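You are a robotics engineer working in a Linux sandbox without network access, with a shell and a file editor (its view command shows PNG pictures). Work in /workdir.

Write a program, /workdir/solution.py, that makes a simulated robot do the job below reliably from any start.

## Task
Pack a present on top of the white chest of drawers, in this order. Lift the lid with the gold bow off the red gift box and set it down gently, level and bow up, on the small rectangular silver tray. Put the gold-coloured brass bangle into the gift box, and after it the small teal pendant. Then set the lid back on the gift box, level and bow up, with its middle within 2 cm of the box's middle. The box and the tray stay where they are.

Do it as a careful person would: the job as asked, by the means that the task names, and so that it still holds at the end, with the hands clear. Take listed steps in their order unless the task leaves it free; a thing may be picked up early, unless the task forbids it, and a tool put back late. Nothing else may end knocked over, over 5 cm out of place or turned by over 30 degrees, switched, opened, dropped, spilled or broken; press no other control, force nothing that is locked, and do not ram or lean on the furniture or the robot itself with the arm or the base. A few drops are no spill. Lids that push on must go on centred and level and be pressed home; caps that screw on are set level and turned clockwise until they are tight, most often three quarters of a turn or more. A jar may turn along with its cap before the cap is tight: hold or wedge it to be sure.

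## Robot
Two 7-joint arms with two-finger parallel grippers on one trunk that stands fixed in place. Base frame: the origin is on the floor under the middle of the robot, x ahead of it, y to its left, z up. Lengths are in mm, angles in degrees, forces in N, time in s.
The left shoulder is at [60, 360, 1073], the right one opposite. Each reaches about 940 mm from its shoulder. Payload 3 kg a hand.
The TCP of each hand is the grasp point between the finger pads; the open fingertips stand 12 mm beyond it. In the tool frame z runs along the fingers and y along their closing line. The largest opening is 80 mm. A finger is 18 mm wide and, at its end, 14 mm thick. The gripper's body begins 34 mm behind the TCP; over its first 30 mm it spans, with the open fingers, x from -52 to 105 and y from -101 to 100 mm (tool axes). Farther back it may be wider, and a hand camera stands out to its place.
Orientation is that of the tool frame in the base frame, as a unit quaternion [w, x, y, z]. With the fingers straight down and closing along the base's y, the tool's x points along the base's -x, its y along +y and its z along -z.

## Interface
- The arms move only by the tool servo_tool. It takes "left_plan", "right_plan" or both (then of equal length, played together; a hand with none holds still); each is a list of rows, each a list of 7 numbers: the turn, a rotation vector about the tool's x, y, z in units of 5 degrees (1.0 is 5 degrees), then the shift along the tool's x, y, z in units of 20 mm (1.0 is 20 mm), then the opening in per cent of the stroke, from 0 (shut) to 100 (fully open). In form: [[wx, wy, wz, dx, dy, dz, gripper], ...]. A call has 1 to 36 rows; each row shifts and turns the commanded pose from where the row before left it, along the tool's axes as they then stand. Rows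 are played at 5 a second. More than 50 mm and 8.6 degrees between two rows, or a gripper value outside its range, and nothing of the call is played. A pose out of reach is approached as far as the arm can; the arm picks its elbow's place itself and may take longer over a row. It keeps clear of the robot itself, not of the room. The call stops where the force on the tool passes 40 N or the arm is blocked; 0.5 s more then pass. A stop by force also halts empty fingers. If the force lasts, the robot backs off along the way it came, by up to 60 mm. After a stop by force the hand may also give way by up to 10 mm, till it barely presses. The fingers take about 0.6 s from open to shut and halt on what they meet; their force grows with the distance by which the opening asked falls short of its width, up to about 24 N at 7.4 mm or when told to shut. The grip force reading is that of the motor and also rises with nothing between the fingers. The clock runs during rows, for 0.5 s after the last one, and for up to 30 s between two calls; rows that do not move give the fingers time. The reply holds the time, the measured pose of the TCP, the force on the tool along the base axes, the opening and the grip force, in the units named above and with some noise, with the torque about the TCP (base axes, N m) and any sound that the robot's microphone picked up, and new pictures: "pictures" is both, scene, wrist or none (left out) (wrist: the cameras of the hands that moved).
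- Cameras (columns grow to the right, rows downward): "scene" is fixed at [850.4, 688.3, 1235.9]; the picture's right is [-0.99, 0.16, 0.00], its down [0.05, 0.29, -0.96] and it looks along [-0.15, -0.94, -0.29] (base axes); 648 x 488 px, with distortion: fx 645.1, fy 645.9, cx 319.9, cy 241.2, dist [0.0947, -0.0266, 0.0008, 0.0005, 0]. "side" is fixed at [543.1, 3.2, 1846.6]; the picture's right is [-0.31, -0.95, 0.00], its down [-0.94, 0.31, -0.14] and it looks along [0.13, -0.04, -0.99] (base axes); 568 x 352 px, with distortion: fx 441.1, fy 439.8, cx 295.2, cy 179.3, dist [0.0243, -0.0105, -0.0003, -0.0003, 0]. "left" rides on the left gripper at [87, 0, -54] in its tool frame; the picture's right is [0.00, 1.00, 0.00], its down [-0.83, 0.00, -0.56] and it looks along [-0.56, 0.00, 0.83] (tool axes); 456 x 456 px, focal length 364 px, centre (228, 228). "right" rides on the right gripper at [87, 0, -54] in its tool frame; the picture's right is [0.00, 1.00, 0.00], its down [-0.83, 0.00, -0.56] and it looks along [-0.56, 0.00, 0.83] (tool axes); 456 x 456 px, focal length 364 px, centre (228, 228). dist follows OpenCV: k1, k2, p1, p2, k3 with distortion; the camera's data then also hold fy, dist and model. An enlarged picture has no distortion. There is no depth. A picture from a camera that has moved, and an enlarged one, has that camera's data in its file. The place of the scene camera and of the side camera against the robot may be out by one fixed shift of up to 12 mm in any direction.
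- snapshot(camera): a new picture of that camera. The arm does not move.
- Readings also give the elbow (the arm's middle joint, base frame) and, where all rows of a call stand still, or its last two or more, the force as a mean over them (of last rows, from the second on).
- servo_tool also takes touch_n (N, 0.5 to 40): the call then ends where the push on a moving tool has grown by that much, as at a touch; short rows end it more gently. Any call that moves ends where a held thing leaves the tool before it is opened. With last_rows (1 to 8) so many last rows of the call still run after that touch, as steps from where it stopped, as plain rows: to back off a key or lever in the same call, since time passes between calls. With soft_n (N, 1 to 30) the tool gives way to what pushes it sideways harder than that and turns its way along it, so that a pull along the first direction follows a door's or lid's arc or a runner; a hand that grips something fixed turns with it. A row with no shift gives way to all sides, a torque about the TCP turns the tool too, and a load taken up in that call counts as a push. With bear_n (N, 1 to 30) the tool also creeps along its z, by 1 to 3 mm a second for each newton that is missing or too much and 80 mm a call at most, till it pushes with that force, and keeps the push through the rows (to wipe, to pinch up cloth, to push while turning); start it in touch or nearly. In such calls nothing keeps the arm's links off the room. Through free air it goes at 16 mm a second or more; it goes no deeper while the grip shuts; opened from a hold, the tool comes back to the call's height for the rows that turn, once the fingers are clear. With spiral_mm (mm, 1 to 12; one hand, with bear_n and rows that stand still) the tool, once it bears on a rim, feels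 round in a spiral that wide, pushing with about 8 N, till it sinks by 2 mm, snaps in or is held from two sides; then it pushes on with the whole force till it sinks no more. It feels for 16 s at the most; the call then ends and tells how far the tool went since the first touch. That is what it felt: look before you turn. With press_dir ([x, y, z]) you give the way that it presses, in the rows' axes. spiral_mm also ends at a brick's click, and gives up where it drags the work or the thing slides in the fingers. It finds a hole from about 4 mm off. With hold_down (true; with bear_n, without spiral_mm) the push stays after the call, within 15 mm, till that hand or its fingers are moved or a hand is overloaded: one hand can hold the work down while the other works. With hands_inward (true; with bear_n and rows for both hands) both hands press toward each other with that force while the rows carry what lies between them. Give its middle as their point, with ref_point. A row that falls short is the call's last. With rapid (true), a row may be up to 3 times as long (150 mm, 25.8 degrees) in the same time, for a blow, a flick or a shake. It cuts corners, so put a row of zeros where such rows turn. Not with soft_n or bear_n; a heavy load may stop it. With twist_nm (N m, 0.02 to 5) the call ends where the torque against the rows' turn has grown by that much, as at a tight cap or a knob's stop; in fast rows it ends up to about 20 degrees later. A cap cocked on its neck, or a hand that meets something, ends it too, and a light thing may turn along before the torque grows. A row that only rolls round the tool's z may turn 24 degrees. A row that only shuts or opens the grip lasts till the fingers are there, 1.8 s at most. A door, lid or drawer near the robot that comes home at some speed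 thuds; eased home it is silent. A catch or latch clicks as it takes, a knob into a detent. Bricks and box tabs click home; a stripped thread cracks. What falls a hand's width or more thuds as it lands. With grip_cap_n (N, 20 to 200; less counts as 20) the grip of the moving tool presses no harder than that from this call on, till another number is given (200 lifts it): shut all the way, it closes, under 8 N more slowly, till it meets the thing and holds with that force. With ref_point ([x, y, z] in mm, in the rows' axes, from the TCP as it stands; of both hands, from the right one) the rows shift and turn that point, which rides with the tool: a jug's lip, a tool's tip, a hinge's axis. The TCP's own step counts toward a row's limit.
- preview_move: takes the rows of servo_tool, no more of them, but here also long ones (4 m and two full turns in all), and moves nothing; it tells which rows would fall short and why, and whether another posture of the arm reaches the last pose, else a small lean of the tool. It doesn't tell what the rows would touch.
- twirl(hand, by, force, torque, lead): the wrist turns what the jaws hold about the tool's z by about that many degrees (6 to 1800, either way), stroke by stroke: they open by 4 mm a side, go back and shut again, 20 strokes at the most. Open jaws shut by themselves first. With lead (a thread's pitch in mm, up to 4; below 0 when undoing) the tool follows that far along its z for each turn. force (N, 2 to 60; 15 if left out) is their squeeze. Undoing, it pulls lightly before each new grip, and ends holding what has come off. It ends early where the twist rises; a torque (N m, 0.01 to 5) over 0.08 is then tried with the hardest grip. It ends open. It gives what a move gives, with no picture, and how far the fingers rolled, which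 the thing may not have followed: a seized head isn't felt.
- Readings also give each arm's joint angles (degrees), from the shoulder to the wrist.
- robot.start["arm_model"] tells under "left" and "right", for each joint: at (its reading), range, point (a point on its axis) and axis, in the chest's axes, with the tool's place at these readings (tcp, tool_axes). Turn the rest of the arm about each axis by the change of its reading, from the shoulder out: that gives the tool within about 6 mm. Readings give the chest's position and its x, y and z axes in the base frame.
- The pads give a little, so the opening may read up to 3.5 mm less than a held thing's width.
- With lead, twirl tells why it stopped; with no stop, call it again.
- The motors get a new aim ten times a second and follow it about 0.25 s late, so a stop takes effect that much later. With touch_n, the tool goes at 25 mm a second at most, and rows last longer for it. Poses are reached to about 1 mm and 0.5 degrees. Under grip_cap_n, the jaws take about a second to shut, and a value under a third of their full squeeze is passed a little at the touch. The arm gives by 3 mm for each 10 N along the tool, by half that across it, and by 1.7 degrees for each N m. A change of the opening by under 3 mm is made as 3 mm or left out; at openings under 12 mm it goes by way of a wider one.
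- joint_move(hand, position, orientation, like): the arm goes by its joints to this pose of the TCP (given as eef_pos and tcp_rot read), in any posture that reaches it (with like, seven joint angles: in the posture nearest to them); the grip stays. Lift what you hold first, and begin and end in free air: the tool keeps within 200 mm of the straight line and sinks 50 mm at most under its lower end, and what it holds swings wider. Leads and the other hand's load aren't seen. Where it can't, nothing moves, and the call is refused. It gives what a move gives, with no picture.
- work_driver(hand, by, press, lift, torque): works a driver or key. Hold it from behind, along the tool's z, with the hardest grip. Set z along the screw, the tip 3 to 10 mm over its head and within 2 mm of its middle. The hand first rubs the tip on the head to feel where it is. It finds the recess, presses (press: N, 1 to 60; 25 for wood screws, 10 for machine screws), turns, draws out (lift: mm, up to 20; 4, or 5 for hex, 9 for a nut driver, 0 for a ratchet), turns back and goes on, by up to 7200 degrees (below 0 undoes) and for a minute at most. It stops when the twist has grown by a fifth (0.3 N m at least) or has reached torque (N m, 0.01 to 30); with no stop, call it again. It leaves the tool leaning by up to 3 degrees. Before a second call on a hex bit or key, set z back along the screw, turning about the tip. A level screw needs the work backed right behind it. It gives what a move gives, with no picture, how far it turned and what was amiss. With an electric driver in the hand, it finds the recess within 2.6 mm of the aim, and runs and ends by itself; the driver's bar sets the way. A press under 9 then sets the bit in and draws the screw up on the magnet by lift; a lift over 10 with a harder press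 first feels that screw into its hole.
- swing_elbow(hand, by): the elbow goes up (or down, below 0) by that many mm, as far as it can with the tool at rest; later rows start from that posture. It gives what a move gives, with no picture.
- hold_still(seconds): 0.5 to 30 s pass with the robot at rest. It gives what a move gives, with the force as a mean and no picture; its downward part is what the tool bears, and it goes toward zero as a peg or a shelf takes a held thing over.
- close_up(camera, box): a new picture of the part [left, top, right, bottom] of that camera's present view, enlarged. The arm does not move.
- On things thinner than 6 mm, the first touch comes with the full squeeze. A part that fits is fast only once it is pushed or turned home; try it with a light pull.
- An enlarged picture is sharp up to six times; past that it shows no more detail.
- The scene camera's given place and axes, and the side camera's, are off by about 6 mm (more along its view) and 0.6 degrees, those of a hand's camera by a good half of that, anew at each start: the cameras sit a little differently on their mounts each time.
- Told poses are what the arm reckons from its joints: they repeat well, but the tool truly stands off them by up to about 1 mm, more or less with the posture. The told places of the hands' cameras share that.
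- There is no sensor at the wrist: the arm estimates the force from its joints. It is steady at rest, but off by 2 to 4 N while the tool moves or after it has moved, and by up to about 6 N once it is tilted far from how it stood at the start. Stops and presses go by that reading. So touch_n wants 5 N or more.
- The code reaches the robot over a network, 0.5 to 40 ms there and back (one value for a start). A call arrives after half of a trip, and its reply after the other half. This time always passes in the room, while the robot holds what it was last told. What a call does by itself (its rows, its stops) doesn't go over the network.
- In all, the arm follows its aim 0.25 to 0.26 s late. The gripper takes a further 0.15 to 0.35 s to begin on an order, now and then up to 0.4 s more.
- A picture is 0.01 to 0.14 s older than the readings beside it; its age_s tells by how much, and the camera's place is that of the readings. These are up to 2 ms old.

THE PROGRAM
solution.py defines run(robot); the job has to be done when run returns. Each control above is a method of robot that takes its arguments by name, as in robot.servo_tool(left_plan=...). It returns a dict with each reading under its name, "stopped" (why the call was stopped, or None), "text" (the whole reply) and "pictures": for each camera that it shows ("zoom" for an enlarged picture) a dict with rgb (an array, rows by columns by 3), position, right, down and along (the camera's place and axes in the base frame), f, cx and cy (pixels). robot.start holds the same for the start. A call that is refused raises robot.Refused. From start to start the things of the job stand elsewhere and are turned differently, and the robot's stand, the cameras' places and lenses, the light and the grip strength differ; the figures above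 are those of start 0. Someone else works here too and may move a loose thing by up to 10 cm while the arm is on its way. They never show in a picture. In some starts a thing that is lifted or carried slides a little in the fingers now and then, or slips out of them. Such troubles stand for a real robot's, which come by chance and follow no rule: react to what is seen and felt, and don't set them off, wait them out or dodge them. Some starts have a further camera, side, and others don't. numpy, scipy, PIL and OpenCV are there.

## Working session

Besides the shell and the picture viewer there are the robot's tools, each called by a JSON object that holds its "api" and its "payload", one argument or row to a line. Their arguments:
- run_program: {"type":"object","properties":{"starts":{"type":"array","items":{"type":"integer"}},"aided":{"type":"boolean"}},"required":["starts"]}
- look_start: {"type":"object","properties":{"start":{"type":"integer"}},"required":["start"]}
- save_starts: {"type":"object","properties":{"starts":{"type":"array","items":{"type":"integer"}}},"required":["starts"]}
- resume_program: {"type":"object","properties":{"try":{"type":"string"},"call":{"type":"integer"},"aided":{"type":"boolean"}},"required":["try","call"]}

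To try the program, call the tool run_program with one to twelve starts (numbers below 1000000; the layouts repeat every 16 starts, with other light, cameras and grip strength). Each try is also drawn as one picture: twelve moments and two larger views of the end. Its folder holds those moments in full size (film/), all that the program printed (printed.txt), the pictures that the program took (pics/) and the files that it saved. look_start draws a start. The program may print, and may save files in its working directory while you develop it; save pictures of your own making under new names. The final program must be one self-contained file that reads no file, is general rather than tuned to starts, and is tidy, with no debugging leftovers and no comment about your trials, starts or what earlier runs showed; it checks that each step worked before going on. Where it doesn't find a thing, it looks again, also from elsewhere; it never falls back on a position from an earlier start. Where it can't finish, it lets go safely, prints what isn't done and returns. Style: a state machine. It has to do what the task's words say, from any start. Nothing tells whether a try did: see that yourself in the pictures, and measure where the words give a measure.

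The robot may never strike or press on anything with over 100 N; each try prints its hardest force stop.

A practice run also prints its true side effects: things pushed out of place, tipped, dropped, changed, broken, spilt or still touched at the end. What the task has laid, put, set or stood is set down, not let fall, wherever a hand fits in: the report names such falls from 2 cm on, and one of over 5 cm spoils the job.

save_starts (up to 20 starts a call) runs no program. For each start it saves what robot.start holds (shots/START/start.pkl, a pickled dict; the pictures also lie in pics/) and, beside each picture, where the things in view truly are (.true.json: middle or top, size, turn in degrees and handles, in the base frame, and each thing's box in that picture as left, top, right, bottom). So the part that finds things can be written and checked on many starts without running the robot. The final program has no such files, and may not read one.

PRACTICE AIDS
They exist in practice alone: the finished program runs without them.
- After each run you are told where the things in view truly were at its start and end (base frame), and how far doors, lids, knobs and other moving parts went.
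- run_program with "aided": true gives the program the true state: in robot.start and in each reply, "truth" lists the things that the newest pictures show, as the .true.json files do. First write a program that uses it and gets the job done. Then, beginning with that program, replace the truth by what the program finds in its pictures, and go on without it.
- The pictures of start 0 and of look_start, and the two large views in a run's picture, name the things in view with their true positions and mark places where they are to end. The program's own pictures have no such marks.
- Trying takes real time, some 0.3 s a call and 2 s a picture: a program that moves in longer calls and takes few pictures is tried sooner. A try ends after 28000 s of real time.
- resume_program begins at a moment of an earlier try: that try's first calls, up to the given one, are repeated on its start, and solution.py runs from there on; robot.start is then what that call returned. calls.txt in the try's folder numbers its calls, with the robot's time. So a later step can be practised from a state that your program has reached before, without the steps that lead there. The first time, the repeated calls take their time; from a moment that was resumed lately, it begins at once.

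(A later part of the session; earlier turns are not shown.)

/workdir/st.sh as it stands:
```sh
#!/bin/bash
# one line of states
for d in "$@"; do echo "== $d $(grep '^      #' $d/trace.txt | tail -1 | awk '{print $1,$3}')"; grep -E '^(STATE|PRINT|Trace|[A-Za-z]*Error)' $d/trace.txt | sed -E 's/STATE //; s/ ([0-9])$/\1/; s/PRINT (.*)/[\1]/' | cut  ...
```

{"api": "run_program", "payload": {
  "starts": [109,110,111,112,113,114,115,116,117,118,119,120]
}}

```text
start 109: the program ran to its end; ended at 205 s after 123 calls; force stops 0; side effects: none; picture: runs/023_start109/film.png
truly, at the start (base frame, mm): box lid middle [792.0, -25.0, 892.0], turned -180.0 degrees; silver tray top [674.0, 54.0, 864.0], turned 82.0 degrees; brass bangle middle [752.0, -139.0, 868.0], turned 161.0 degrees; gift box middle [792.0, -25.0, 876.0], turned -180.0 degrees; teal resin pendant middle [615.0, -93.0, 863.0], turned 138.0 degrees; kitchen scale tare button middle [584.0, 275.0, 879.0], slid to -0.0 (shut 0.0, open 2.0); rubber stamp middle [663.0, -250.0, 899.0], turned -90.0 degrees; kitchen scale middle [670.0, 330.0, 869.0], turned -90.0 degrees; silver display tray middle [674.0, 54.0, 864.0], turned 82.0 degrees; ink pad middle [713.0, -370.0, 868.0], turned -90.0 degrees; bottom right small parts cabinet drawer middle [915.0, -145.0, 1160.0], slid to 0.0 (shut 0.0, open 125.0); middle right small parts cabinet drawer middle [915.0, -145.0, 1257.0], slid to 0.0 (shut 0.0, open 125.0); bottom left small parts cabinet drawer middle [915.0, 146.0, 1160.0], slid to 0.0 (shut 0.0, open 125.0); middle left small parts cabinet drawer middle [915.0, 146.0, 1257.0], slid to 0.0 (shut 0.0, open 125.0); bottom third small parts cabinet drawer middle [915.0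, -48.0, 1160.0], slid to 0.0 (shut 0.0, open 125.0); bottom second small parts cabinet drawer middle [915.0, 49.0, 1160.0], slid to 0.0 (shut 0.0, open 125.0)
truly, at the end (base frame, mm): box lid middle [793.0, -25.0, 892.0], turned 180.0 degrees; silver tray top [674.0, 54.0, 864.0], turned 82.0 degrees; brass bangle middle [793.0, -24.0, 872.0], turned 156.0 degrees; gift box middle [792.0, -25.0, 876.0], turned -180.0 degrees; teal resin pendant middle [788.0, -28.0, 867.0], turned 132.0 degrees; kitchen scale middle [670.0, 330.0, 869.0], turned -90.0 degrees; kitchen scale tare button middle [584.0, 275.0, 879.0], slid to -0.0 (shut 0.0, open 2.0); ink pad middle [713.0, -370.0, 868.0], turned -90.0 degrees; rubber stamp middle [663.0, -250.0, 899.0], turned -90.0 degrees; pencil middle [883.0, -374.0, 949.0], turned -29.0 degrees; pen middle [886.0, -405.0, 935.0], turned 29.0 degrees; pen middle [909.0, -418.0, 935.0], turned 91.0 degrees; marker pen middle [913.0, -373.0, 931.0], turned 17.0 degrees; pencil middle [938.0, -405.0, 949.0], turned 150.0 degrees; pen pot middle [911.0, -390.0, 909.0], turned -90.0 degrees; pen middle [935.0, -376.0, 935.0], turned -152.0 degrees
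truly, parts that move: kitchen scale tare button slides from 0 (shut) to 2 (open) mm: -0 at the start, -0 to -0 on the way, -0 at the end; bottom right small parts cabinet drawer slides from 0 (shut) to 125 (open) mm: 0 at the start, 0 to 0 on the way, 0 at the end; middle right small parts cabinet drawer slides from 0 (shut) to 125 (open) mm: 0 at the start, 0 to 0 on the way, 0 at the end; bottom left small parts cabinet drawer slides from 0 (shut) to 125 (open) mm: 0 at the start, 0 to 0 on the way, 0 at the end; middle left small parts cabinet drawer slides from 0 (shut) to 125 (open) mm: 0 at the start, 0 to 0 on the way, 0 at the end; bottom third small parts cabinet drawer slides from 0 (shut) to 125 (open) mm: 0 at the start, 0 to 0 on the way, 0 at the end; bottom second small parts cabinet drawer slides from 0 (shut) to 125 (open) mm: 0 at the start, 0 to 0 on the way, 0 at the end; middle second small parts cabinet drawer slides from 0 (shut) to 125 (open) mm: 0 at the start, 0 to 0 on the way, 0 at the end
The present is packed.

start 110: the program ran to its end; ended at 230 s after 139 calls; force stops 0; side effects: none; picture: runs/023_start110/film.png
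truly, at the start (base frame, mm): box lid middle [849.0, 13.0, 892.0], turned 180.0 degrees; silver tray top [756.0, 163.0, 864.0], turned 90.0 degrees; brass bangle middle [872.0, 118.0, 868.0], turned 1.0 degrees; gift box middle [849.0, 13.0, 876.0], turned 180.0 degrees; teal resin pendant middle [701.0, -43.0, 863.0], turned 17.0 degrees; rubber stamp middle [720.0, -212.0, 899.0], turned -90.0 degrees; kitchen scale tare button middle [684.0, 275.0, 879.0], slid to -0.0 (shut 0.0, open 2.0); ink pad middle [770.0, -332.0, 868.0], turned -90.0 degrees; kitchen scale middle [770.0, 330.0, 869.0], turned -90.0 degrees; silver display tray middle [756.0, 163.0, 864.0], turned 90.0 degrees
truly, at the end (base frame, mm): box lid middle [853.0, 9.0, 892.0], turned -179.0 degrees; silver tray top [756.0, 163.0, 864.0], turned 90.0 degrees; brass bangle middle [851.0, 8.0, 872.0], turned -8.0 degrees; gift box middle [852.0, 10.0, 876.0], turned -179.0 degrees; teal resin pendant middle [848.0, 12.0, 867.0], turned 33.0 degrees; kitchen scale tare button middle [684.0, 275.0, 879.0], slid to -0.0 (shut 0.0, open 2.0); ink pad middle [770.0, -332.0, 868.0], turned -90.0 degrees; kitchen scale middle [770.0, 330.0, 869.0], turned -90.0 degrees; rubber stamp middle [720.0, -212.0, 899.0], turned -90.0 degrees
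truly, parts that move: kitchen scale tare button slides from 0 (shut) to 2 (open) mm: -0 at the start, -0 to -0 on the way, -0 at the end; middle left small parts cabinet drawer slides from 0 (shut) to 125 (open) mm: 0 at the start, 0 to 0 on the way, 0 at the end; bottom left small parts cabinet drawer slides from 0 (shut) to 125 (open) mm: 0 at the start, 0 to 0 on the way, 0 at the end; top left small parts cabinet drawer slides from 0 (shut) to 125 (open) mm: 0 at the start, 0 to 0 on the way, 0 at the end; middle second small parts cabinet drawer slides from 0 (shut) to 125 (open) mm: 0 at the start, 0 to 0 on the way, 0 at the end; bottom second small parts cabinet drawer slides from 0 (shut) to 125 (open) mm: 0 at the start, 0 to 0 on the way, 0 at the end; top second small parts cabinet drawer slides from 0 (shut) to 125 (open) mm: 0 at the start, 0 to 0 on the way, 0 at the end; middle third small parts cabinet drawer slides from 0 (shut) to 125 (open) mm: 0 at the start, 0 to 0 on the way, 0 at the end
Setback: the lid stopped short of its seat
The present is packed.

start 111: the program ran to its end; ended at 234 s after 136 calls; force stops 0; side effects: none; picture: runs/023_start111/film.png
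truly, at the start (base frame, mm): box lid middle [848.0, -75.0, 892.0], turned 180.0 degrees; silver tray top [644.0, 58.0, 864.0], turned 56.0 degrees; brass bangle middle [954.0, -328.0, 868.0], turned 112.0 degrees; gift box middle [848.0, -75.0, 876.0], turned 180.0 degrees; teal resin pendant middle [631.0, -100.0, 863.0], turned 10.0 degrees; kitchen scale tare button middle [634.0, 225.0, 879.0], slid to -0.0 (shut 0.0, open 2.0); silver display tray middle [644.0, 58.0, 864.0], turned 56.0 degrees; rubber stamp middle [719.0, -300.0, 899.0], turned -90.0 degrees; kitchen scale middle [720.0, 280.0, 869.0], turned -90.0 degrees; bottom left small parts cabinet drawer middle [965.0, 96.0, 1160.0], slid to 0.0 (shut 0.0, open 125.0); middle left small parts cabinet drawer middle [965.0, 96.0, 1257.0], slid to 0.0 (shut 0.0, open 125.0); ink pad middle [769.0, -420.0, 868.0], turned -90.0 degrees; bottom second small parts cabinet drawer middle [965.0, -1.0, 1160.0], slid to 0.0 (shut 0.0, open 125.0); middle second small parts cabinet drawer middle [965.0, -1.0, 1257.0], slid to 0.0 (shut 0.0, open 125.0)
truly, at the end (base frame, mm): box lid middle [849.0, -75.0, 892.0], turned -178.0 degrees; silver tray top [644.0, 58.0, 864.0], turned 56.0 degrees; brass bangle middle [849.0, -74.0, 872.0], turned 135.0 degrees; gift box middle [849.0, -75.0, 876.0], turned -178.0 degrees; teal resin pendant middle [845.0, -72.0, 867.0], turned 65.0 degrees; rubber stamp middle [719.0, -300.0, 899.0], turned -90.0 degrees; ink pad middle [769.0, -420.0, 868.0], turned -90.0 degrees; kitchen scale tare button middle [634.0, 225.0, 879.0], slid to -0.0 (shut 0.0, open 2.0); kitchen scale middle [720.0, 280.0, 869.0], turned -90.0 degrees; pencil middle [933.0, -424.0, 949.0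], turned -29.0 degrees; pen middle [936.0, -455.0, 935.0], turned 29.0 degrees
truly, parts that move: kitchen scale tare button slides from 0 (shut) to 2 (open) mm: -0 at the start, -0 to -0 on the way, -0 at the end; bottom left small parts cabinet drawer slides from 0 (shut) to 125 (open) mm: 0 at the start, 0 to 0 on the way, 0 at the end; middle left small parts cabinet drawer slides from 0 (shut) to 125 (open) mm: 0 at the start, 0 to 0 on the way, 0 at the end; bottom second small parts cabinet drawer slides from 0 (shut) to 125 (open) mm: 0 at the start, 0 to 0 on the way, 0 at the end; middle second small parts cabinet drawer slides from 0 (shut) to 125 (open) mm: 0 at the start, 0 to 0 on the way, 0 at the end; bottom right small parts cabinet drawer slides from 0 (shut) to 125 (open) mm: 0 at the start, 0 to 0 on the way, 0 at the end; middle right small parts cabinet drawer slides from 0 (shut) to 125 (open) mm: 0 at the start, 0 to 0 on the way, 0 at the end; bottom third small parts cabinet drawer slides from 0 (shut) to 125 (open) mm: 0 at the start, 0 to 0 on the way, 0 at the end
The present is packed.

start 112: the program ran to its end; ended at 214 s after 128 calls; force stops 0; side effects: none; picture: runs/023_start112/film.png
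truly, at the start (base frame, mm): box lid middle [832.0, -75.0, 892.0], turned -180.0 degrees; silver tray top [903.0, 53.0, 864.0], turned -2.0 degrees; brass bangle middle [630.0, -103.0, 868.0], turned 165.0 degrees; gift box middle [832.0, -75.0, 876.0], turned -180.0 degrees; teal resin pendant middle [905.0, -279.0, 863.0], turned 108.0 degrees; kitchen scale tare button middle [634.0, 225.0, 879.0], slid to -0.0 (shut 0.0, open 2.0); rubber stamp middle [704.0, -300.0, 899.0], turned -90.0 degrees; kitchen scale middle [720.0, 280.0, 869.0], turned -90.0 degrees; ink pad middle [754.0, -420.0, 868.0], turned -90.0 degrees; bottom left small parts cabinet drawer middle [965.0, 96.0, 1160.0], slid to 0.0 (shut 0.0, open 125.0); middle left small parts cabinet drawer middle [965.0, 96.0, 1257.0], slid to 0.0 (shut 0.0, open 125.0); bottom second small parts cabinet drawer middle [965.0, -1.0, 1160.0], slid to 0.0 (shut 0.0, open 125.0); middle second small parts cabinet drawer middle [965.0, -1.0, 1257.0], slid to 0.0 (shut 0.0, open 125.0); silver display tray middle [903.0, 53.0, 864.0], turned -2.0 degrees; top left small parts cabinet drawer middle [965.0, 96.0, 1354.0], slid to 0.0 (shut 0.0, open 125.0); bottom third small parts cabinet drawer middle [965.0, -98.0, 1160.0], slid to 0.0 (shut 0.0, open 125.0)
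truly, at the end (base frame, mm): box lid middle [831.0, -77.0, 892.0], turned 178.0 degrees; silver tray top [903.0, 53.0, 864.0], turned -2.0 degrees; brass bangle middle [834.0, -76.0, 872.0], turned 165.0 degrees; gift box middle [832.0, -77.0, 876.0], turned 179.0 degrees; teal resin pendant middle [828.0, -78.0, 867.0], turned 117.0 degrees; rubber stamp middle [704.0, -300.0, 899.0], turned -90.0 degrees; ink pad middle [754.0, -420.0, 868.0], turned -90.0 degrees; kitchen scale tare button middle [634.0, 225.0, 879.0], slid to -0.0 (shut 0.0, open 2.0); kitchen scale middle [720.0, 280.0, 869.0], turned -90.0 degrees; pencil middle [933.0, -424.0, 949.0], turned -29.0 degrees; pen middle [936.0, -455.0, 935.0], turned 29.0 degrees
truly, parts that move: kitchen scale tare button slides from 0 (shut) to 2 (open) mm: -0 at the start, -0 to -0 on the way, -0 at the end; bottom left small parts cabinet drawer slides from 0 (shut) to 125 (open) mm: 0 at the start, 0 to 0 on the way, 0 at the end; middle left small parts cabinet drawer slides from 0 (shut) to 125 (open) mm: 0 at the start, 0 to 0 on the way, 0 at the end; bottom second small parts cabinet drawer slides from 0 (shut) to 125 (open) mm: 0 at the start, 0 to 0 on the way, 0 at the end; middle second small parts cabinet drawer slides from 0 (shut) to 125 (open) mm: 0 at the start, 0 to 0 on the way, 0 at the end; top left small parts cabinet drawer slides from 0 (shut) to 125 (open) mm: 0 at the start, 0 to 0 on the way, 0 at the end; bottom third small parts cabinet drawer slides from 0 (shut) to 125 (open) mm: 0 at the start, 0 to 0 on the way, 0 at the end; bottom right small parts cabinet drawer slides from 0 (shut) to 125 (open) mm: 0 at the start, 0 to 0 on the way, 0 at the end
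The present is packed.

start 113: the program ran to its end; ended at 310 s after 179 calls; force stops 0; side effects: none; picture: runs/023_start113/film.png
truly, at the start (base frame, mm): box lid middle [907.0, -75.0, 892.0], turned -180.0 degrees; silver tray top [644.0, 74.0, 864.0], turned -37.0 degrees; brass bangle middle [984.0, -263.0, 868.0], turned 80.0 degrees; gift box middle [907.0, -75.0, 876.0], turned -180.0 degrees; teal resin pendant middle [620.0, -223.0, 863.0], turned 163.0 degrees; kitchen scale tare button middle [634.0, 225.0, 879.0], slid to -0.0 (shut 0.0, open 2.0); rubber stamp middle [779.0, -300.0, 899.0], turned -90.0 degrees; silver display tray middle [644.0, 74.0, 864.0], turned -37.0 degrees; kitchen scale middle [720.0, 280.0, 869.0], turned -90.0 degrees; ink pad middle [829.0, -420.0, 868.0], turned -90.0 degrees
truly, at the end (base frame, mm): box lid middle [906.0, -76.0, 892.0], turned -180.0 degrees; silver tray top [644.0, 74.0, 864.0], turned -37.0 degrees; brass bangle middle [907.0, -75.0, 872.0], turned 70.0 degrees; gift box middle [907.0, -77.0, 876.0], turned -180.0 degrees; teal resin pendant middle [911.0, -77.0, 867.0], turned -117.0 degrees; kitchen scale tare button middle [634.0, 225.0, 879.0], slid to -0.0 (shut 0.0, open 2.0); kitchen scale middle [720.0, 280.0, 869.0], turned -90.0 degrees; rubber stamp middle [779.0, -300.0, 899.0], turned -90.0 degrees; ink pad middle [829.0, -420.0, 868.0], turned -90.0 degrees; pencil middle [933.0, -424.0, 949.0], turned -29.0 degrees; pen middle [936.0, -455.0, 935.0], turned 29.0 degrees
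truly, parts that move: kitchen scale tare button slides from 0 (shut) to 2 (open) mm: -0 at the start, -0 to -0 on the way, -0 at the end; bottom left small parts cabinet drawer slides from 0 (shut) to 125 (open) mm: 0 at the start, 0 to 0 on the way, 0 at the end; middle left small parts cabinet drawer slides from 0 (shut) to 125 (open) mm: 0 at the start, 0 to 0 on the way, 0 at the end; bottom right small parts cabinet drawer slides from 0 (shut) to 125 (open) mm: 0 at the start, 0 to 0 on the way, 0 at the end; middle right small parts cabinet drawer slides from 0 (shut) to 125 (open) mm: 0 at the start, 0 to 0 on the way, 0 at the end; bottom third small parts cabinet drawer slides from 0 (shut) to 125 (open) mm: 0 at the start, 0 to 0 on the way, 0 at the end; top right small parts cabinet drawer slides from 0 (shut) to 125 (open) mm: 0 at the start, 0 to 0 on the way, 0 at the end; middle third small parts cabinet drawer slides from 0 (shut) to 125 (open) mm: 0 at the start, 0 to 0 on the way, 0 at the end
Setback: stopped in row 9 (right hand): the held thing left the tool; the commanded pose is now the measured one
Lost the pendant
Setback: stopped in row 2 (right hand): the held thing left the tool; the commanded pose is now the measured one
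Lost the pendant
The present is packed.

start 114: the program ran to its end; ended at 314 s after 202 calls; force stops 0; side effects: none; picture: runs/023_start114/film.png
truly, at the start (base frame, mm): box lid middle [836.0, -25.0, 892.0], turned -180.0 degrees; silver tray top [683.0, 119.0, 864.0], turned -23.0 degrees; brass bangle middle [811.0, -250.0, 868.0], turned 14.0 degrees; gift box middle [836.0, -25.0, 876.0], turned -180.0 degrees; teal resin pendant middle [653.0, -174.0, 863.0], turned -12.0 degrees; kitchen scale tare button middle [584.0, 275.0, 879.0], slid to -0.0 (shut 0.0, open 2.0); rubber stamp middle [707.0, -250.0, 899.0], turned -90.0 degrees; bottom left small parts cabinet drawer middle [915.0, 146.0, 1160.0], slid to 0.0 (shut 0.0, open 125.0); silver display tray middle [683.0, 119.0, 864.0], turned -23.0 degrees; middle left small parts cabinet drawer middle [915.0, 146.0, 1257.0], slid to 0.0 (shut 0.0, open 125.0); ink pad middle [757.0, -370.0, 868.0], turned -90.0 degrees; bottom second small parts cabinet drawer middle [915.0, 49.0, 1160.0], slid to 0.0 (shut 0.0, open 125.0); middle second small parts cabinet drawer middle [915.0, 49.0, 1257.0], slid to 0.0 (shut 0.0, open 125.0); kitchen scale middle [670.0, 330.0, 869.0], turned -90.0 degrees; pencil middle [883.0, -374.0, 949.0], turned -29.0 degrees; bottom third small parts cabinet drawer middle [915.0, -48.0, 1160.0], slid to 0.0 (shut 0.0, open 125.0)
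truly, at the end (base frame, mm): box lid middle [838.0, -25.0, 892.0], turned -179.0 degrees; silver tray top [683.0, 119.0, 864.0], turned -23.0 degrees; brass bangle middle [841.0, -24.0, 872.0], turned 51.0 degrees; gift box middle [838.0, -25.0, 876.0], turned -179.0 degrees; teal resin pendant middle [836.0, -26.0, 867.0], turned -61.0 degrees; kitchen scale middle [670.0, 330.0, 869.0], turned -90.0 degrees; kitchen scale tare button middle [584.0, 275.0, 879.0], slid to -0.0 (shut 0.0, open 2.0); ink pad middle [757.0, -370.0, 868.0], turned -90.0 degrees; rubber stamp middle [707.0, -250.0, 899.0], turned -90.0 degrees; pencil middle [883.0, -374.0, 949.0], turned -29.0 degrees; pen middle [886.0, -405.0, 935.0], turned 29.0 degrees; pen middle [909.0, -418.0, 935.0], turned 91.0 degrees; marker pen middle [913.0, -373.0, 931.0], turned 17.0 degrees; pencil middle [938.0, -405.0, 949.0], turned 150.0 degrees; pen pot middle [911.0, -390.0, 909.0], turned -90.0 degrees; pen middle [935.0, -376.0, 935.0], turned -152.0 degrees
truly, parts that move: kitchen scale tare button slides from 0 (shut) to 2 (open) mm: -0 at the start, -0 to -0 on the way, -0 at the end; bottom left small parts cabinet drawer slides from 0 (shut) to 125 (open) mm: 0 at the start, 0 to 0 on the way, 0 at the end; middle left small parts cabinet drawer slides from 0 (shut) to 125 (open) mm: 0 at the start, 0 to 0 on the way, 0 at the end; bottom second small parts cabinet drawer slides from 0 (shut) to 125 (open) mm: 0 at the start, 0 to 0 on the way, 0 at the end; middle second small parts cabinet drawer slides from 0 (shut) to 125 (open) mm: 0 at the start, 0 to 0 on the way, 0 at the end; bottom third small parts cabinet drawer slides from 0 (shut) to 125 (open) mm: 0 at the start, 0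 to 0 on the way, 0 at the end; bottom right small parts cabinet drawer slides from 0 (shut) to 125 (open) mm: 0 at the start, 0 to 0 on the way, 0 at the end; middle right small parts cabinet drawer slides from 0 (shut) to 125 (open) mm: 0 at the start, 0 to 0 on the way, 0 at the end
Setback: stopped in row 7 (right hand): the held thing left the tool; the commanded pose is now the measured one
Lost the pendant
Setback: stopped in row 3 (right hand): the held thing left the tool; the commanded pose is now the measured one
Lost the lid
The lid has slid in the fingers
The present is packed.

start 115: the program ran to its end; ended at 267 s after 160 calls; force stops 0; side effects: none; picture: runs/023_start115/film.png
truly, at the start (base frame, mm): box lid middle [799.0, -73.0, 892.0], turned -180.0 degrees; silver tray top [749.0, 65.0, 864.0], turned -170.0 degrees; brass bangle middle [834.0, -181.0, 868.0], turned -166.0 degrees; gift box middle [799.0, -73.0, 876.0], turned -180.0 degrees; teal resin pendant middle [668.0, -106.0, 863.0], turned -39.0 degrees; kitchen scale tare button middle [634.0, 175.0, 879.0], slid to -0.0 (shut 0.0, open 2.0); rubber stamp middle [670.0, -298.0, 899.0], turned -90.0 degrees; kitchen scale middle [720.0, 230.0, 869.0], turned -90.0 degrees; silver display tray middle [749.0, 65.0, 864.0], turned -170.0 degrees; ink pad middle [720.0, -418.0, 868.0], turned -90.0 degrees; silver hook clasp middle [927.0, 53.0, 1230.0], turned -100.0 degrees; bottom left small parts cabinet drawer middle [965.0, 45.0, 1160.0], slid to 0.0 (shut 0.0, open 125.0); middle left small parts cabinet drawer middle [965.0, 45.0, 1257.0], slid to 0.0 (shut 0.0, open 125.0); bottom second small parts cabinet drawer middle [965.0, -51.0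, 1160.0], slid to 0.0 (shut 0.0, open 125.0)
truly, at the end (base frame, mm): box lid middle [744.0, -47.0, 892.0], turned -178.0 degrees; silver tray top [749.0, 65.0, 864.0], turned -170.0 degrees; brass bangle middle [746.0, -45.0, 872.0], turned -126.0 degrees; gift box middle [744.0, -47.0, 876.0], turned -177.0 degrees; teal resin pendant middle [746.0, -42.0, 867.0], turned -17.0 degrees; ink pad middle [720.0, -418.0, 868.0], turned -90.0 degrees; rubber stamp middle [670.0, -298.0, 899.0], turned -90.0 degrees; kitchen scale middle [720.0, 230.0, 869.0], turned -90.0 degrees; kitchen scale tare button middle [634.0, 175.0, 879.0], slid to -0.0 (shut 0.0, open 2.0)
truly, parts that move: kitchen scale tare button slides from 0 (shut) to 2 (open) mm: -0 at the start, -0 to -0 on the way, -0 at the end; bottom left small parts cabinet drawer slides from 0 (shut) to 125 (open) mm: 0 at the start, 0 to 0 on the way, 0 at the end; middle left small parts cabinet drawer slides from 0 (shut) to 125 (open) mm: 0 at the start, 0 to 0 on the way, 0 at the end; bottom second small parts cabinet drawer slides from 0 (shut) to 125 (open) mm: 0 at the start, 0 to 0 on the way, 0 at the end; bottom right small parts cabinet drawer slides from 0 (shut) to 125 (open) mm: 0 at the start, 0 to 0 on the way, 0 at the end; middle right small parts cabinet drawer slides from 0 (shut) to 125 (open) mm: 0 at the start, 0 to 0 on the way, 0 at the end; bottom third small parts cabinet drawer slides from 0 (shut) to 125 (open) mm: 0 at the start, 0 to 0 on the way, 0 at the end; middle third small parts cabinet drawer slides from 0 (shut) to 125 (open) mm: 0 at the start, 0 to 0 on the way, 0 at the end
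The present is packed.

start 116: the program ran to its end; ended at 215 s after 126 calls; force stops 0; side effects: none; picture: runs/023_start116/film.png
truly, at the start (base frame, mm): box lid middle [799.0, 13.0, 892.0], turned 180.0 degrees; silver tray top [669.0, 15.0, 864.0], turned 172.0 degrees; brass bangle middle [770.0, -165.0, 868.0], turned 148.0 degrees; gift box middle [799.0, 13.0, 876.0], turned 180.0 degrees; teal resin pendant middle [687.0, 123.0, 863.0], turned 5.0 degrees; kitchen scale tare button middle [634.0, 275.0, 879.0], slid to -0.0 (shut 0.0, open 2.0); rubber stamp middle [670.0, -212.0, 899.0], turned -90.0 degrees; kitchen scale middle [720.0, 330.0, 869.0], turned -90.0 degrees; ink pad middle [720.0, -332.0, 868.0], turned -90.0 degrees; silver display tray middle [669.0, 15.0, 864.0], turned 172.0 degrees
truly, at the end (base frame, mm): box lid middle [800.0, 14.0, 892.0], turned -179.0 degrees; silver tray top [669.0, 15.0, 864.0], turned 172.0 degrees; brass bangle middle [800.0, 13.0, 872.0], turned 162.0 degrees; gift box middle [800.0, 14.0, 876.0], turned -179.0 degrees; teal resin pendant middle [795.0, 14.0, 867.0], turned 80.0 degrees; kitchen scale tare button middle [634.0, 275.0, 879.0], slid to -0.0 (shut 0.0, open 2.0); ink pad middle [720.0, -332.0, 868.0], turned -90.0 degrees; kitchen scale middle [720.0, 330.0, 869.0], turned -90.0 degrees; rubber stamp middle [670.0, -212.0, 899.0], turned -90.0 degrees
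truly, parts that move: kitchen scale tare button slides from 0 (shut) to 2 (open) mm: -0 at the start, -0 to -0 on the way, -0 at the end; bottom left small parts cabinet drawer slides from 0 (shut) to 125 (open) mm: 0 at the start, 0 to 0 on the way, 0 at the end; middle left small parts cabinet drawer slides from 0 (shut) to 125 (open) mm: 0 at the start, 0 to 0 on the way, 0 at the end; bottom right small parts cabinet drawer slides from 0 (shut) to 125 (open) mm: 0 at the start, 0 to 0 on the way, 0 at the end; middle right small parts cabinet drawer slides from 0 (shut) to 125 (open) mm: 0 at the start, 0 to 0 on the way, 0 at the end; top right small parts cabinet drawer slides from 0 (shut) to 125 (open) mm: 0 at the start, 0 to 0 on the way, 0 at the end; middle second small parts cabinet drawer slides from 0 (shut) to 125 (open) mm: 0 at the start, 0 to 0 on the way, 0 at the end; bottom second small parts cabinet drawer slides from 0 (shut) to 125 (open) mm: 0 at the start, 0 to 0 on the way, 0 at the end
The present is packed.

start 117: the program ran to its end; ended at 208 s after 124 calls; force stops 0; side effects: none; picture: runs/023_start117/film.png
truly, at the start (base frame, mm): box lid middle [849.0, 10.0, 892.0], turned 180.0 degrees; silver tray top [704.0, 122.0, 864.0], turned 171.0 degrees; brass bangle middle [653.0, -27.0, 868.0], turned -62.0 degrees; gift box middle [849.0, 10.0, 876.0], turned 180.0 degrees; teal resin pendant middle [733.0, -119.0, 863.0], turned -165.0 degrees; rubber stamp middle [720.0, -215.0, 899.0], turned -90.0 degrees; kitchen scale tare button middle [684.0, 275.0, 879.0], slid to -0.0 (shut 0.0, open 2.0); silver display tray middle [704.0, 122.0, 864.0], turned 171.0 degrees; ink pad middle [770.0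, -335.0, 868.0], turned -90.0 degrees; kitchen scale middle [770.0, 330.0, 869.0], turned -90.0 degrees
truly, at the end (base frame, mm): box lid middle [848.0, 12.0, 892.0], turned -179.0 degrees; silver tray top [704.0, 122.0, 864.0], turned 171.0 degrees; brass bangle middle [850.0, 11.0, 872.0], turned -42.0 degrees; gift box middle [848.0, 11.0, 876.0], turned -179.0 degrees; teal resin pendant middle [851.0, 8.0, 867.0], turned -135.0 degrees; kitchen scale tare button middle [684.0, 275.0, 879.0], slid to -0.0 (shut 0.0, open 2.0); ink pad middle [770.0, -335.0, 868.0], turned -90.0 degrees; kitchen scale middle [770.0, 330.0, 869.0], turned -90.0 degrees; rubber stamp middle [720.0, -215.0, 899.0], turned -90.0 degrees
truly, parts that move: kitchen scale tare button slides from 0 (shut) to 2 (open) mm: -0 at the start, -0 to -0 on the way, -0 at the end; middle left small parts cabinet drawer slides from 0 (shut) to 125 (open) mm: 0 at the start, 0 to 0 on the way, 0 at the end; bottom left small parts cabinet drawer slides from 0 (shut) to 125 (open) mm: 0 at the start, 0 to 0 on the way, 0 at the end; middle second small parts cabinet drawer slides from 0 (shut) to 125 (open) mm: 0 at the start, 0 to 0 on the way, 0 at the end; bottom second small parts cabinet drawer slides from 0 (shut) to 125 (open) mm: 0 at the start, 0 to 0 on the way, 0 at the end; top second small parts cabinet drawer slides from 0 (shut) to 125 (open) mm: 0 at the start, 0 to 0 on the way, 0 at the end; middle third small parts cabinet drawer slides from 0 (shut) to 125 (open) mm: 0 at the start, 0 to 0 on the way, 0 at the end; bottom third small parts cabinet drawer slides from 0 (shut) to 125 (open) mm: 0 at the start, 0 to 0 on the way, 0 at the end
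The present is packed.

start 118: the program ran to its end; ended at 261 s after 153 calls; force stops 0; side effects: none; picture: runs/023_start118/film.png
truly, at the start (base frame, mm): box lid middle [807.0, -25.0, 892.0], turned 180.0 degrees; silver tray top [889.0, 117.0, 864.0], turned 100.0 degrees; brass bangle middle [937.0, -270.0, 868.0], turned -102.0 degrees; gift box middle [807.0, -25.0, 876.0], turned 180.0 degrees; teal resin pendant middle [630.0, 21.0, 863.0], turned 42.0 degrees; rubber stamp middle [679.0, -250.0, 899.0], turned -90.0 degrees; kitchen scale tare button middle [584.0, 275.0, 879.0], slid to -0.0 (shut 0.0, open 2.0); ink pad middle [729.0, -370.0, 868.0], turned -90.0 degrees; kitchen scale middle [670.0, 330.0, 869.0], turned -90.0 degrees; bottom left small parts cabinet drawer middle [915.0, 145.0, 1160.0], slid to 0.0 (shut 0.0, open 125.0); pencil middle [883.0, -374.0, 949.0], turned -29.0 degrees; middle left small parts cabinet drawer middle [915.0, 145.0, 1257.0], slid to 0.0 (shut 0.0, open 125.0); pen middle [886.0, -405.0, 935.0], turned 29.0 degrees; bottom right small parts cabinet drawer middle [915.0, -146.0, 1160.0], slid to 0.0 (shut 0.0, open 125.0); marker pen middle [913.0, -373.0, 931.0], turned 17.0 degrees; bottom second small parts cabinet drawer middle [915.0, 48.0, 1160.0], slid to 0.0 (shut 0.0, open 125.0)
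truly, at the end (base frame, mm): box lid middle [808.0, -29.0, 892.0], turned -175.0 degrees; silver tray top [889.0, 117.0, 864.0], turned 100.0 degrees; brass bangle middle [809.0, -26.0, 872.0], turned -75.0 degrees; gift box middle [808.0, -28.0, 876.0], turned -175.0 degrees; teal resin pendant middle [804.0, -25.0, 867.0], turned 65.0 degrees; kitchen scale middle [670.0, 330.0, 869.0], turned -90.0 degrees; kitchen scale tare button middle [584.0, 275.0, 879.0], slid to -0.0 (shut 0.0, open 2.0); ink pad middle [729.0, -370.0, 868.0], turned -90.0 degrees; rubber stamp middle [679.0, -250.0, 899.0], turned -90.0 degrees; pencil middle [883.0, -374.0, 949.0], turned -29.0 degrees; pen middle [886.0, -405.0, 935.0], turned 29.0 degrees; pen middle [909.0, -418.0, 935.0], turned 91.0 degrees; marker pen middle [913.0, -373.0, 931.0], turned 17.0 degrees; pencil middle [938.0, -406.0, 949.0], turned 150.0 degrees; pen pot middle [910.0, -390.0, 909.0], turned -90.0 degrees; pen middle [935.0, -376.0, 935.0], turned -152.0 degrees
truly, parts that move: kitchen scale tare button slides from 0 (shut) to 2 (open) mm: -0 at the start, -0 to -0 on the way, -0 at the end; bottom left small parts cabinet drawer slides from 0 (shut) to 125 (open) mm: 0 at the start, 0 to 0 on the way, 0 at the end; middle left small parts cabinet drawer slides from 0 (shut) to 125 (open) mm: 0 at the start, 0 to 0 on the way, 0 at the end; bottom right small parts cabinet drawer slides from 0 (shut) to 125 (open) mm: 0 at the start, 0 to 0 on the way, 0 at the end; bottom second small parts cabinet drawer slides from 0 (shut) to 125 (open) mm: 0 at the start, 0 to 0 on the way, 0 at the end; middle right small parts cabinet drawer slides from 0 (shut) to 125 (open) mm: 0 at the start, 0 to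 0 on the way, 0 at the end; top right small parts cabinet drawer slides from 0 (shut) to 125 (open) mm: 0 at the start, 0 to 0 on the way, 0 at the end; middle second small parts cabinet drawer slides from 0 (shut) to 125 (open) mm: 0 at the start, 0 to 0 on the way, 0 at the end
Setback: no clear way
The present is packed.

start 119: the program ran to its end; ended at 255 s after 161 calls; force stops 0; side effects: none; picture: runs/023_start119/film.png
truly, at the start (base frame, mm): box lid middle [853.0, -125.0, 892.0], turned -180.0 degrees; silver tray top [675.0, -78.0, 864.0], turned -5.0 degrees; brass bangle middle [856.0, -277.0, 868.0], turned 55.0 degrees; gift box middle [853.0, -125.0, 876.0], turned -180.0 degrees; teal resin pendant middle [633.0, -179.0, 863.0], turned -166.0 degrees; silver hook clasp middle [927.0, 53.0, 1230.0], turned -100.0 degrees; kitchen scale tare button middle [634.0, 175.0, 879.0], slid to -0.0 (shut 0.0, open 2.0); rubber stamp middle [724.0, -350.0, 899.0], turned -90.0 degrees; kitchen scale middle [720.0, 230.0, 869.0], turned -90.0 degrees; bottom left small parts cabinet drawer middle [965.0, 45.0, 1160.0], slid to 0.0 (shut 0.0, open 125.0); middle left small parts cabinet drawer middle [965.0, 45.0, 1257.0], slid to 0.0 (shut 0.0, open 125.0); bottom second small parts cabinet drawer middle [965.0, -51.0, 1160.0], slid to 0.0 (shut 0.0, open 125.0); top left small parts cabinet drawer middle [965.0, 45.0, 1354.0], slid to 0.0 (shut 0.0, open 125.0); ink pad middle [774.0, -470.0, 868.0], turned -90.0 degrees; middle second small parts cabinet drawer middle [965.0, -51.0, 1257.0], slid to 0.0 (shut 0.0, open 125.0); silver display tray middle [675.0, -78.0, 864.0], turned -5.0 degrees
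truly, at the end (base frame, mm): box lid middle [853.0, -126.0, 892.0], turned -179.0 degrees; silver tray top [675.0, -78.0, 864.0], turned -5.0 degrees; brass bangle middle [852.0, -126.0, 872.0], turned 97.0 degrees; gift box middle [853.0, -126.0, 876.0], turned -179.0 degrees; teal resin pendant middle [848.0, -130.0, 867.0], turned 148.0 degrees; rubber stamp middle [724.0, -350.0, 899.0], turned -90.0 degrees; ink pad middle [774.0, -470.0, 868.0], turned -90.0 degrees; kitchen scale middle [720.0, 230.0, 869.0], turned -90.0 degrees; kitchen scale tare button middle [634.0, 175.0, 879.0], slid to -0.0 (shut 0.0, open 2.0); pencil middle [933.0, -474.0, 949.0], turned -29.0 degrees
truly, parts that move: kitchen scale tare button slides from 0 (shut) to 2 (open) mm: -0 at the start, -0 to -0 on the way, -0 at the end; bottom left small parts cabinet drawer slides from 0 (shut) to 125 (open) mm: 0 at the start, 0 to 0 on the way, 0 at the end; middle left small parts cabinet drawer slides from 0 (shut) to 125 (open) mm: 0 at the start, 0 to 0 on the way, 0 at the end; bottom second small parts cabinet drawer slides from 0 (shut) to 125 (open) mm: 0 at the start, 0 to 0 on the way, 0 at the end; top left small parts cabinet drawer slides from 0 (shut) to 125 (open) mm: 0 at the start, 0 to 0 on the way, 0 at the end; middle second small parts cabinet drawer slides from 0 (shut) to 125 (open) mm: 0 at the start, 0 to 0 on the way, 0 at the end; bottom right small parts cabinet drawer slides from 0 (shut) to 125 (open) mm: 0 at the start, 0 to 0 on the way, 0 at the end; middle right small parts cabinet drawer slides from 0 (shut) to 125 (open) mm: 0 at the start, 0 to 0 on the way, 0 at the end
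The lid has slid in the fingers
The present is packed.

start 120: the program ran to its end; ended at 214 s after 127 calls; force stops 0; side effects: none; picture: runs/023_start120/film.png
truly, at the start (base frame, mm): box lid middle [906.0, -75.0, 892.0], turned 180.0 degrees; silver tray top [773.0, 36.0, 864.0], turned 113.0 degrees; brass bangle middle [699.0, -156.0, 868.0], turned -146.0 degrees; gift box middle [906.0, -75.0, 876.0], turned 180.0 degrees; teal resin pendant middle [595.0, -45.0, 863.0], turned 125.0 degrees; kitchen scale tare button middle [634.0, 225.0, 879.0], slid to -0.0 (shut 0.0, open 2.0); kitchen scale middle [720.0, 280.0, 869.0], turned -90.0 degrees; silver hook clasp middle [927.0, 103.0, 1230.0], turned -100.0 degrees; silver display tray middle [773.0, 36.0, 864.0], turned 113.0 degrees; bottom left small parts cabinet drawer middle [965.0, 96.0, 1160.0], slid to 0.0 (shut 0.0, open 125.0); silver hook clasp middle [955.0, 89.0, 1230.0], turned -30.0 degrees; middle left small parts cabinet drawer middle [965.0, 96.0, 1257.0], slid to 0.0 (shut 0.0, open 125.0); bottom second small parts cabinet drawer middle [965.0, -1.0, 1160.0], slid to 0.0 (shut 0.0, open 125.0); rubber stamp middle [777.0, -300.0, 899.0], turned -90.0 degrees; brass key ring middle [966.0, -1.0, 1230.0], turned 180.0 degrees; middle second small parts cabinet drawer middle [965.0, -1.0, 1257.0], slid to 0.0 (shut 0.0, open 125.0)
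truly, at the end (base frame, mm): box lid middle [906.0, -75.0, 892.0], turned 179.0 degrees; silver tray top [773.0, 36.0, 864.0], turned 113.0 degrees; brass bangle middle [905.0, -75.0, 872.0], turned -116.0 degrees; gift box middle [905.0, -75.0, 876.0], turned 179.0 degrees; teal resin pendant middle [903.0, -78.0, 867.0], turned 133.0 degrees; kitchen scale tare button middle [634.0, 225.0, 879.0], slid to -0.0 (shut 0.0, open 2.0); kitchen scale middle [720.0, 280.0, 869.0], turned -90.0 degrees; rubber stamp middle [777.0, -300.0, 899.0], turned -90.0 degrees; ink pad middle [827.0, -420.0, 868.0], turned -90.0 degrees; pencil middle [933.0, -424.0, 949.0], turned -29.0 degrees; pen middle [936.0, -455.0, 935.0], turned 29.0 degrees
truly, parts that move: kitchen scale tare button slides from 0 (shut) to 2 (open) mm: -0 at the start, -0 to -0 on the way, -0 at the end; bottom left small parts cabinet drawer slides from 0 (shut) to 125 (open) mm: 0 at the start, 0 to 0 on the way, 0 at the end; middle left small parts cabinet drawer slides from 0 (shut) to 125 (open) mm: 0 at the start, 0 to 0 on the way, 0 at the end; bottom second small parts cabinet drawer slides from 0 (shut) to 125 (open) mm: 0 at the start, 0 to 0 on the way, 0 at the end; middle second small parts cabinet drawer slides from 0 (shut) to 125 (open) mm: 0 at the start, 0 to 0 on the way, 0 at the end; bottom right small parts cabinet drawer slides from 0 (shut) to 125 (open) mm: 0 at the start, 0 to 0 on the way, 0 at the end; bottom third small parts cabinet drawer slides from 0 (shut) to 125 (open) mm: 0 at the start, 0 to 0 on the way, 0 at the end; middle third small parts cabinet drawer slides from 0 (shut) to 125 (open) mm: 0 at the start, 0 to 0 on the way, 0 at the end
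The present is packed.
```

```bash
cd /workdir && ./st.sh runs/023_start*; for s in 115; do grep -v "^      #" runs/023_start$s/trace.txt | cut -c1-110 | sed -n 1,60p; done
```

```text
== runs/023_start109 #123 t=205
survey0 OK0 OK1 OK2 OK3 choose3 finish3 [The present is packed.] 
== runs/023_start110 #139 t=230
survey0 OK0 choose0 approach1 choose1 approach1 OK1 OK2 choose2 approach3 grasp3 carry3 set_down3 [Setback: the lid stopped short of its seat] recover3 carry3 set_down3 check3 choose3 finish3 [The present is packed.] 
== runs/023_start111 #136 t=234
survey0 OK0 choose0 approach1 draw_nearer1 OK1 OK2 OK3 choose3 finish3 [The present is packed.] 
== runs/023_start112 #128 t=214
survey0 OK0 OK1 OK2 OK3 choose3 finish3 [The present is packed.] 
== runs/023_start113 #179 t=310
survey0 OK0 choose0 approach1 draw_nearer1 OK1 choose1 approach2 grasp2 carry2 [Setback: stopped in row 9 (right hand): the held thing left the tool; the commanded pose is now the measured  recover2 [Lost the pendant] search2 choose2 approach2 grasp2 carry2 [Setback: stopped in row 2 (right hand): the held thing left the tool; the commanded pose is now the measured  recover2 [Lost the pendant] search2 OK2 OK3 choose3 finish3 [The present is packed.] 
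== runs/023_start114 #202 t=314
survey0 OK0 OK1 choose1 approach2 grasp2 carry2 [Setback: stopped in row 7 (right hand): the held thing left the tool; the commanded pose is now the measured  recover2 [Lost the pendant] search2 OK2 choose2 approach3 grasp3 [Setback: stopped in row 3 (right hand): the held thing left the tool; the commanded pose is now the measured  recover3 [Lost the lid] search3 choose3 approach3 grasp3 carry3 [The lid has slid in the fingers] set_aside3 survey3 OK3 choose3 finish3 [The present is packed.] 
== runs/023_start115 #160 t=267
survey0 OK0 choose0 approach1 grasp1 carry1 set_aside1 survey1 OK1 OK2 OK3 choose3 finish3 [The present is packed.] 
== runs/023_start116 #126 t=215
survey0 OK0 OK1 OK2 OK3 choose3 finish3 [The present is packed.] 
== runs/023_start117 #124 t=208
survey0 OK0 choose0 approach1 OK1 OK2 OK3 choose3 finish3 [The present is packed.] 
== runs/023_start118 #153 t=261
survey0 OK0 choose0 approach1 [Setback: no clear way] recover1 search1 choose1 approach1 draw_nearer1 OK1 OK2 OK3 choose3 finish3 [The present is packed.] 
== runs/023_start119 #161 t=255
survey0 OK0 OK1 OK2 choose2 approach3 grasp3 carry3 [The lid has slid in the fingers] set_aside3 survey3 OK3 choose3 finish3 [The present is packed.] 
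== runs/023_start120 #127 t=214
survey0 OK0 choose0 approach1 OK1 OK2 OK3 choose3 finish3 [The present is packed.] 
STATE survey 0
    locate lid -> [805.0, -74.9, 860.0] yaw -0.2 tilt 0.0   nfit 2 [804.0, -73.6, 865.5] yaw -0.1 tilt 0.9 0.9
    locate tray -> [754.0, 64.0, 860.0] yaw 8.0 tilt 0.0   nfit 0 
    locate bangle -> [839.1, -182.2, 860.0] yaw 0.0 tilt 0.0   nfit 2 [839.3, -182.1, 859.8] yaw -7.4 tilt 1.2
    locate pendant -> [670.0, -109.6, 860.0] yaw 51.6 tilt 0.0   nfit 2 [670.2, -109.5, 857.7] yaw -0.7 tilt 0
STATE choose 0
    plan lid right score 31 lean 20 head 3
STATE approach 0
    locate lid -> [801.4, -73.7, 866.0] yaw -0.1 tilt 0.0   nfit 2 [801.5, -73.7, 866.5] yaw -0.1 tilt 0.5 0.7
    locate lid -> [801.2, -73.6, 866.0] yaw -0.1 tilt 0.0   nfit 2 [801.2, -73.6, 866.2] yaw -0.1 tilt 1.0 0.8
STATE grasp 0
    still_held True held [-14.7   0.4  47. ]   nfit 2 [801.9, -74.6, 907.5] yaw 2.6 tilt 0.6 0.97 0.46 | [801.
STATE carry 0
    still_held True held [-14.6   0.3  46.8]   nfit 2 [671.2, 18.6, 908.7] yaw 27.6 tilt 0.3 1.00 0.71 | [671.
STATE set_down 0
    still_held True held [-14.7   0.4  46.9]   nfit 2 [754.3, 64.6, 889.1] yaw 28.3 tilt 0.2 1.00 0.71 | [754.
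STATE check 0
    locate lid -> [755.6, 64.2, 869.0] yaw 28.2 tilt 0.0   nfit 2 [755.7, 64.3, 869.5] yaw 28.2 tilt 0.5 0.77 
STATE choose 0
    plan bangle right score 26 lean 20 head 8
STATE approach 1
    locate bangle -> [836.3, -181.9, 860.0] yaw 0.0 tilt 0.0   nfit 2 [836.5, -181.9, 861.1] yaw -0.6 tilt 1.8
    locate bangle -> [835.7, -181.5, 860.0] yaw 0.0 tilt 0.0   nfit 2 [835.8, -181.5, 859.7] yaw -2.1 tilt 0.2
STATE grasp 1
    still_held True held [-4.3 -0.1 18.6]   nfit 2 [835.9, -181.6, 879.9] yaw -1.2 tilt 0.2 0.96 0.45 | [835.9
STATE carry 1
    still_held True held [-4.6 -0.1 18.9]   nfit 2 [726.5, -44.2, 907.8] yaw -30.6 tilt 0.4 0.96 0.46 | [726.5
    locate box -> None   nfit 26 [713.6, -4.5, 860.0] yaw 82.3 tilt 0.0 0.11 0.33 | [714.1, -4.7, 860.0] yaw 8
STATE set_aside 1
STATE survey 1
    locate box -> [749.4, -45.4, 860.0] yaw 2.6 tilt 0.0   nfit 4 [749.4, -45.4, 860.0] yaw 2.5 tilt 0.0 0.70 
    locate lid -> [757.3, 64.1, 869.0] yaw 28.2 tilt 0.0   nfit 2 [757.2, 64.5, 868.5] yaw 28.5 tilt 2.2 0.86 
    locate bangle -> [839.4, -181.9, 860.0] yaw 0.0 tilt 0.0   nfit 2 [839.5, -181.8, 860.1] yaw -1.2 tilt 1.1
    locate pendant -> [669.8, -109.7, 860.0] yaw 50.1 tilt 0.0   nfit 2 [669.9, -109.7, 859.0] yaw 57.8 tilt 0
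STATE choose 1
    plan bangle right score 19 lean 30 head -15
STATE approach 1
    locate bangle -> [836.9, -181.8, 860.0] yaw 0.1 tilt 0.0   nfit 2 [837.1, -181.7, 861.8] yaw -1.4 tilt 2.2
    locate bangle -> [836.3, -181.6, 860.0] yaw 0.0 tilt 0.0   nfit 2 [836.5, -181.6, 860.8] yaw -1.9 tilt 0.6
STATE grasp 1
    still_held True held [-7.9  0.1 16.6]   nfit 2 [835.8, -181.9, 880.7] yaw -0.0 tilt 0.3 0.92 0.36 | [835.7
STATE carry 1
    still_held True held [-8.   0.  16.9]   nfit 2 [676.7, -78.9, 907.8] yaw 40.2 tilt 0.5 0.96 0.37 | [676.7,
    locate box -> [746.6, -45.1, 860.0] yaw 2.2 tilt 0.0   nfit 2 [746.6, -45.1, 861.0] yaw 2.2 tilt 0.0 1.00 
STATE set_down 1
    still_held True held [-7.9 -0.2 17. ]   nfit 2 [746.7, -45.1, 907.8] yaw 40.2 tilt 1.4 0.96 0.37 | [746.7,
STATE check 1
    locate box -> [747.1, -46.3, 860.0] yaw 2.3 tilt 0.0   nfit 2 [747.1, -46.3, 861.0] yaw 2.3 tilt 0.0 1.00 
    locate bangle -> [748.1, -45.3, 864.0] yaw 39.7 tilt 0.0   nfit 2 [748.3, -44.9, 866.6] yaw 38.3 tilt 3.4 
    locate bangle -> [748.1, -45.4, 864.0] yaw 39.7 tilt 0.0   nfit 2 [748.7, -44.8, 867.0] yaw 37.6 tilt 7.1 
STATE choose 1
    plan pendant right score 31 lean 15 head 20
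STATE approach 2
    locate pendant -> [668.2, -109.5, 860.0] yaw 52.8 tilt 0.0   nfit 2 [668.5, -109.3, 862.6] yaw 52.1 tilt 0
    locate pendant -> [668.6, -108.7, 860.0] yaw 48.3 tilt 0.0   nfit 2 [669.1, -108.5, 861.4] yaw 53.8 tilt 0
STATE grasp 2
    still_held True held [-4.2 -0.  14.6]   nfit 2 [668.1, -108.7, 880.2] yaw 48.3 tilt 0.0 0.85 0.79 | [668.1
STATE carry 2
    still_held True held [-4.7  0.1 14.9]   nfit 2 [701.8, -84.0, 908.0] yaw 69.9 tilt 0.1 0.85 0.80 | [701.8,
    locate box -> [746.6, -46.2, 860.0] yaw 2.3 tilt 0.0   nfit 2 [746.6, -46.2, 860.3] yaw 2.3 tilt 0.0 1.00 
```

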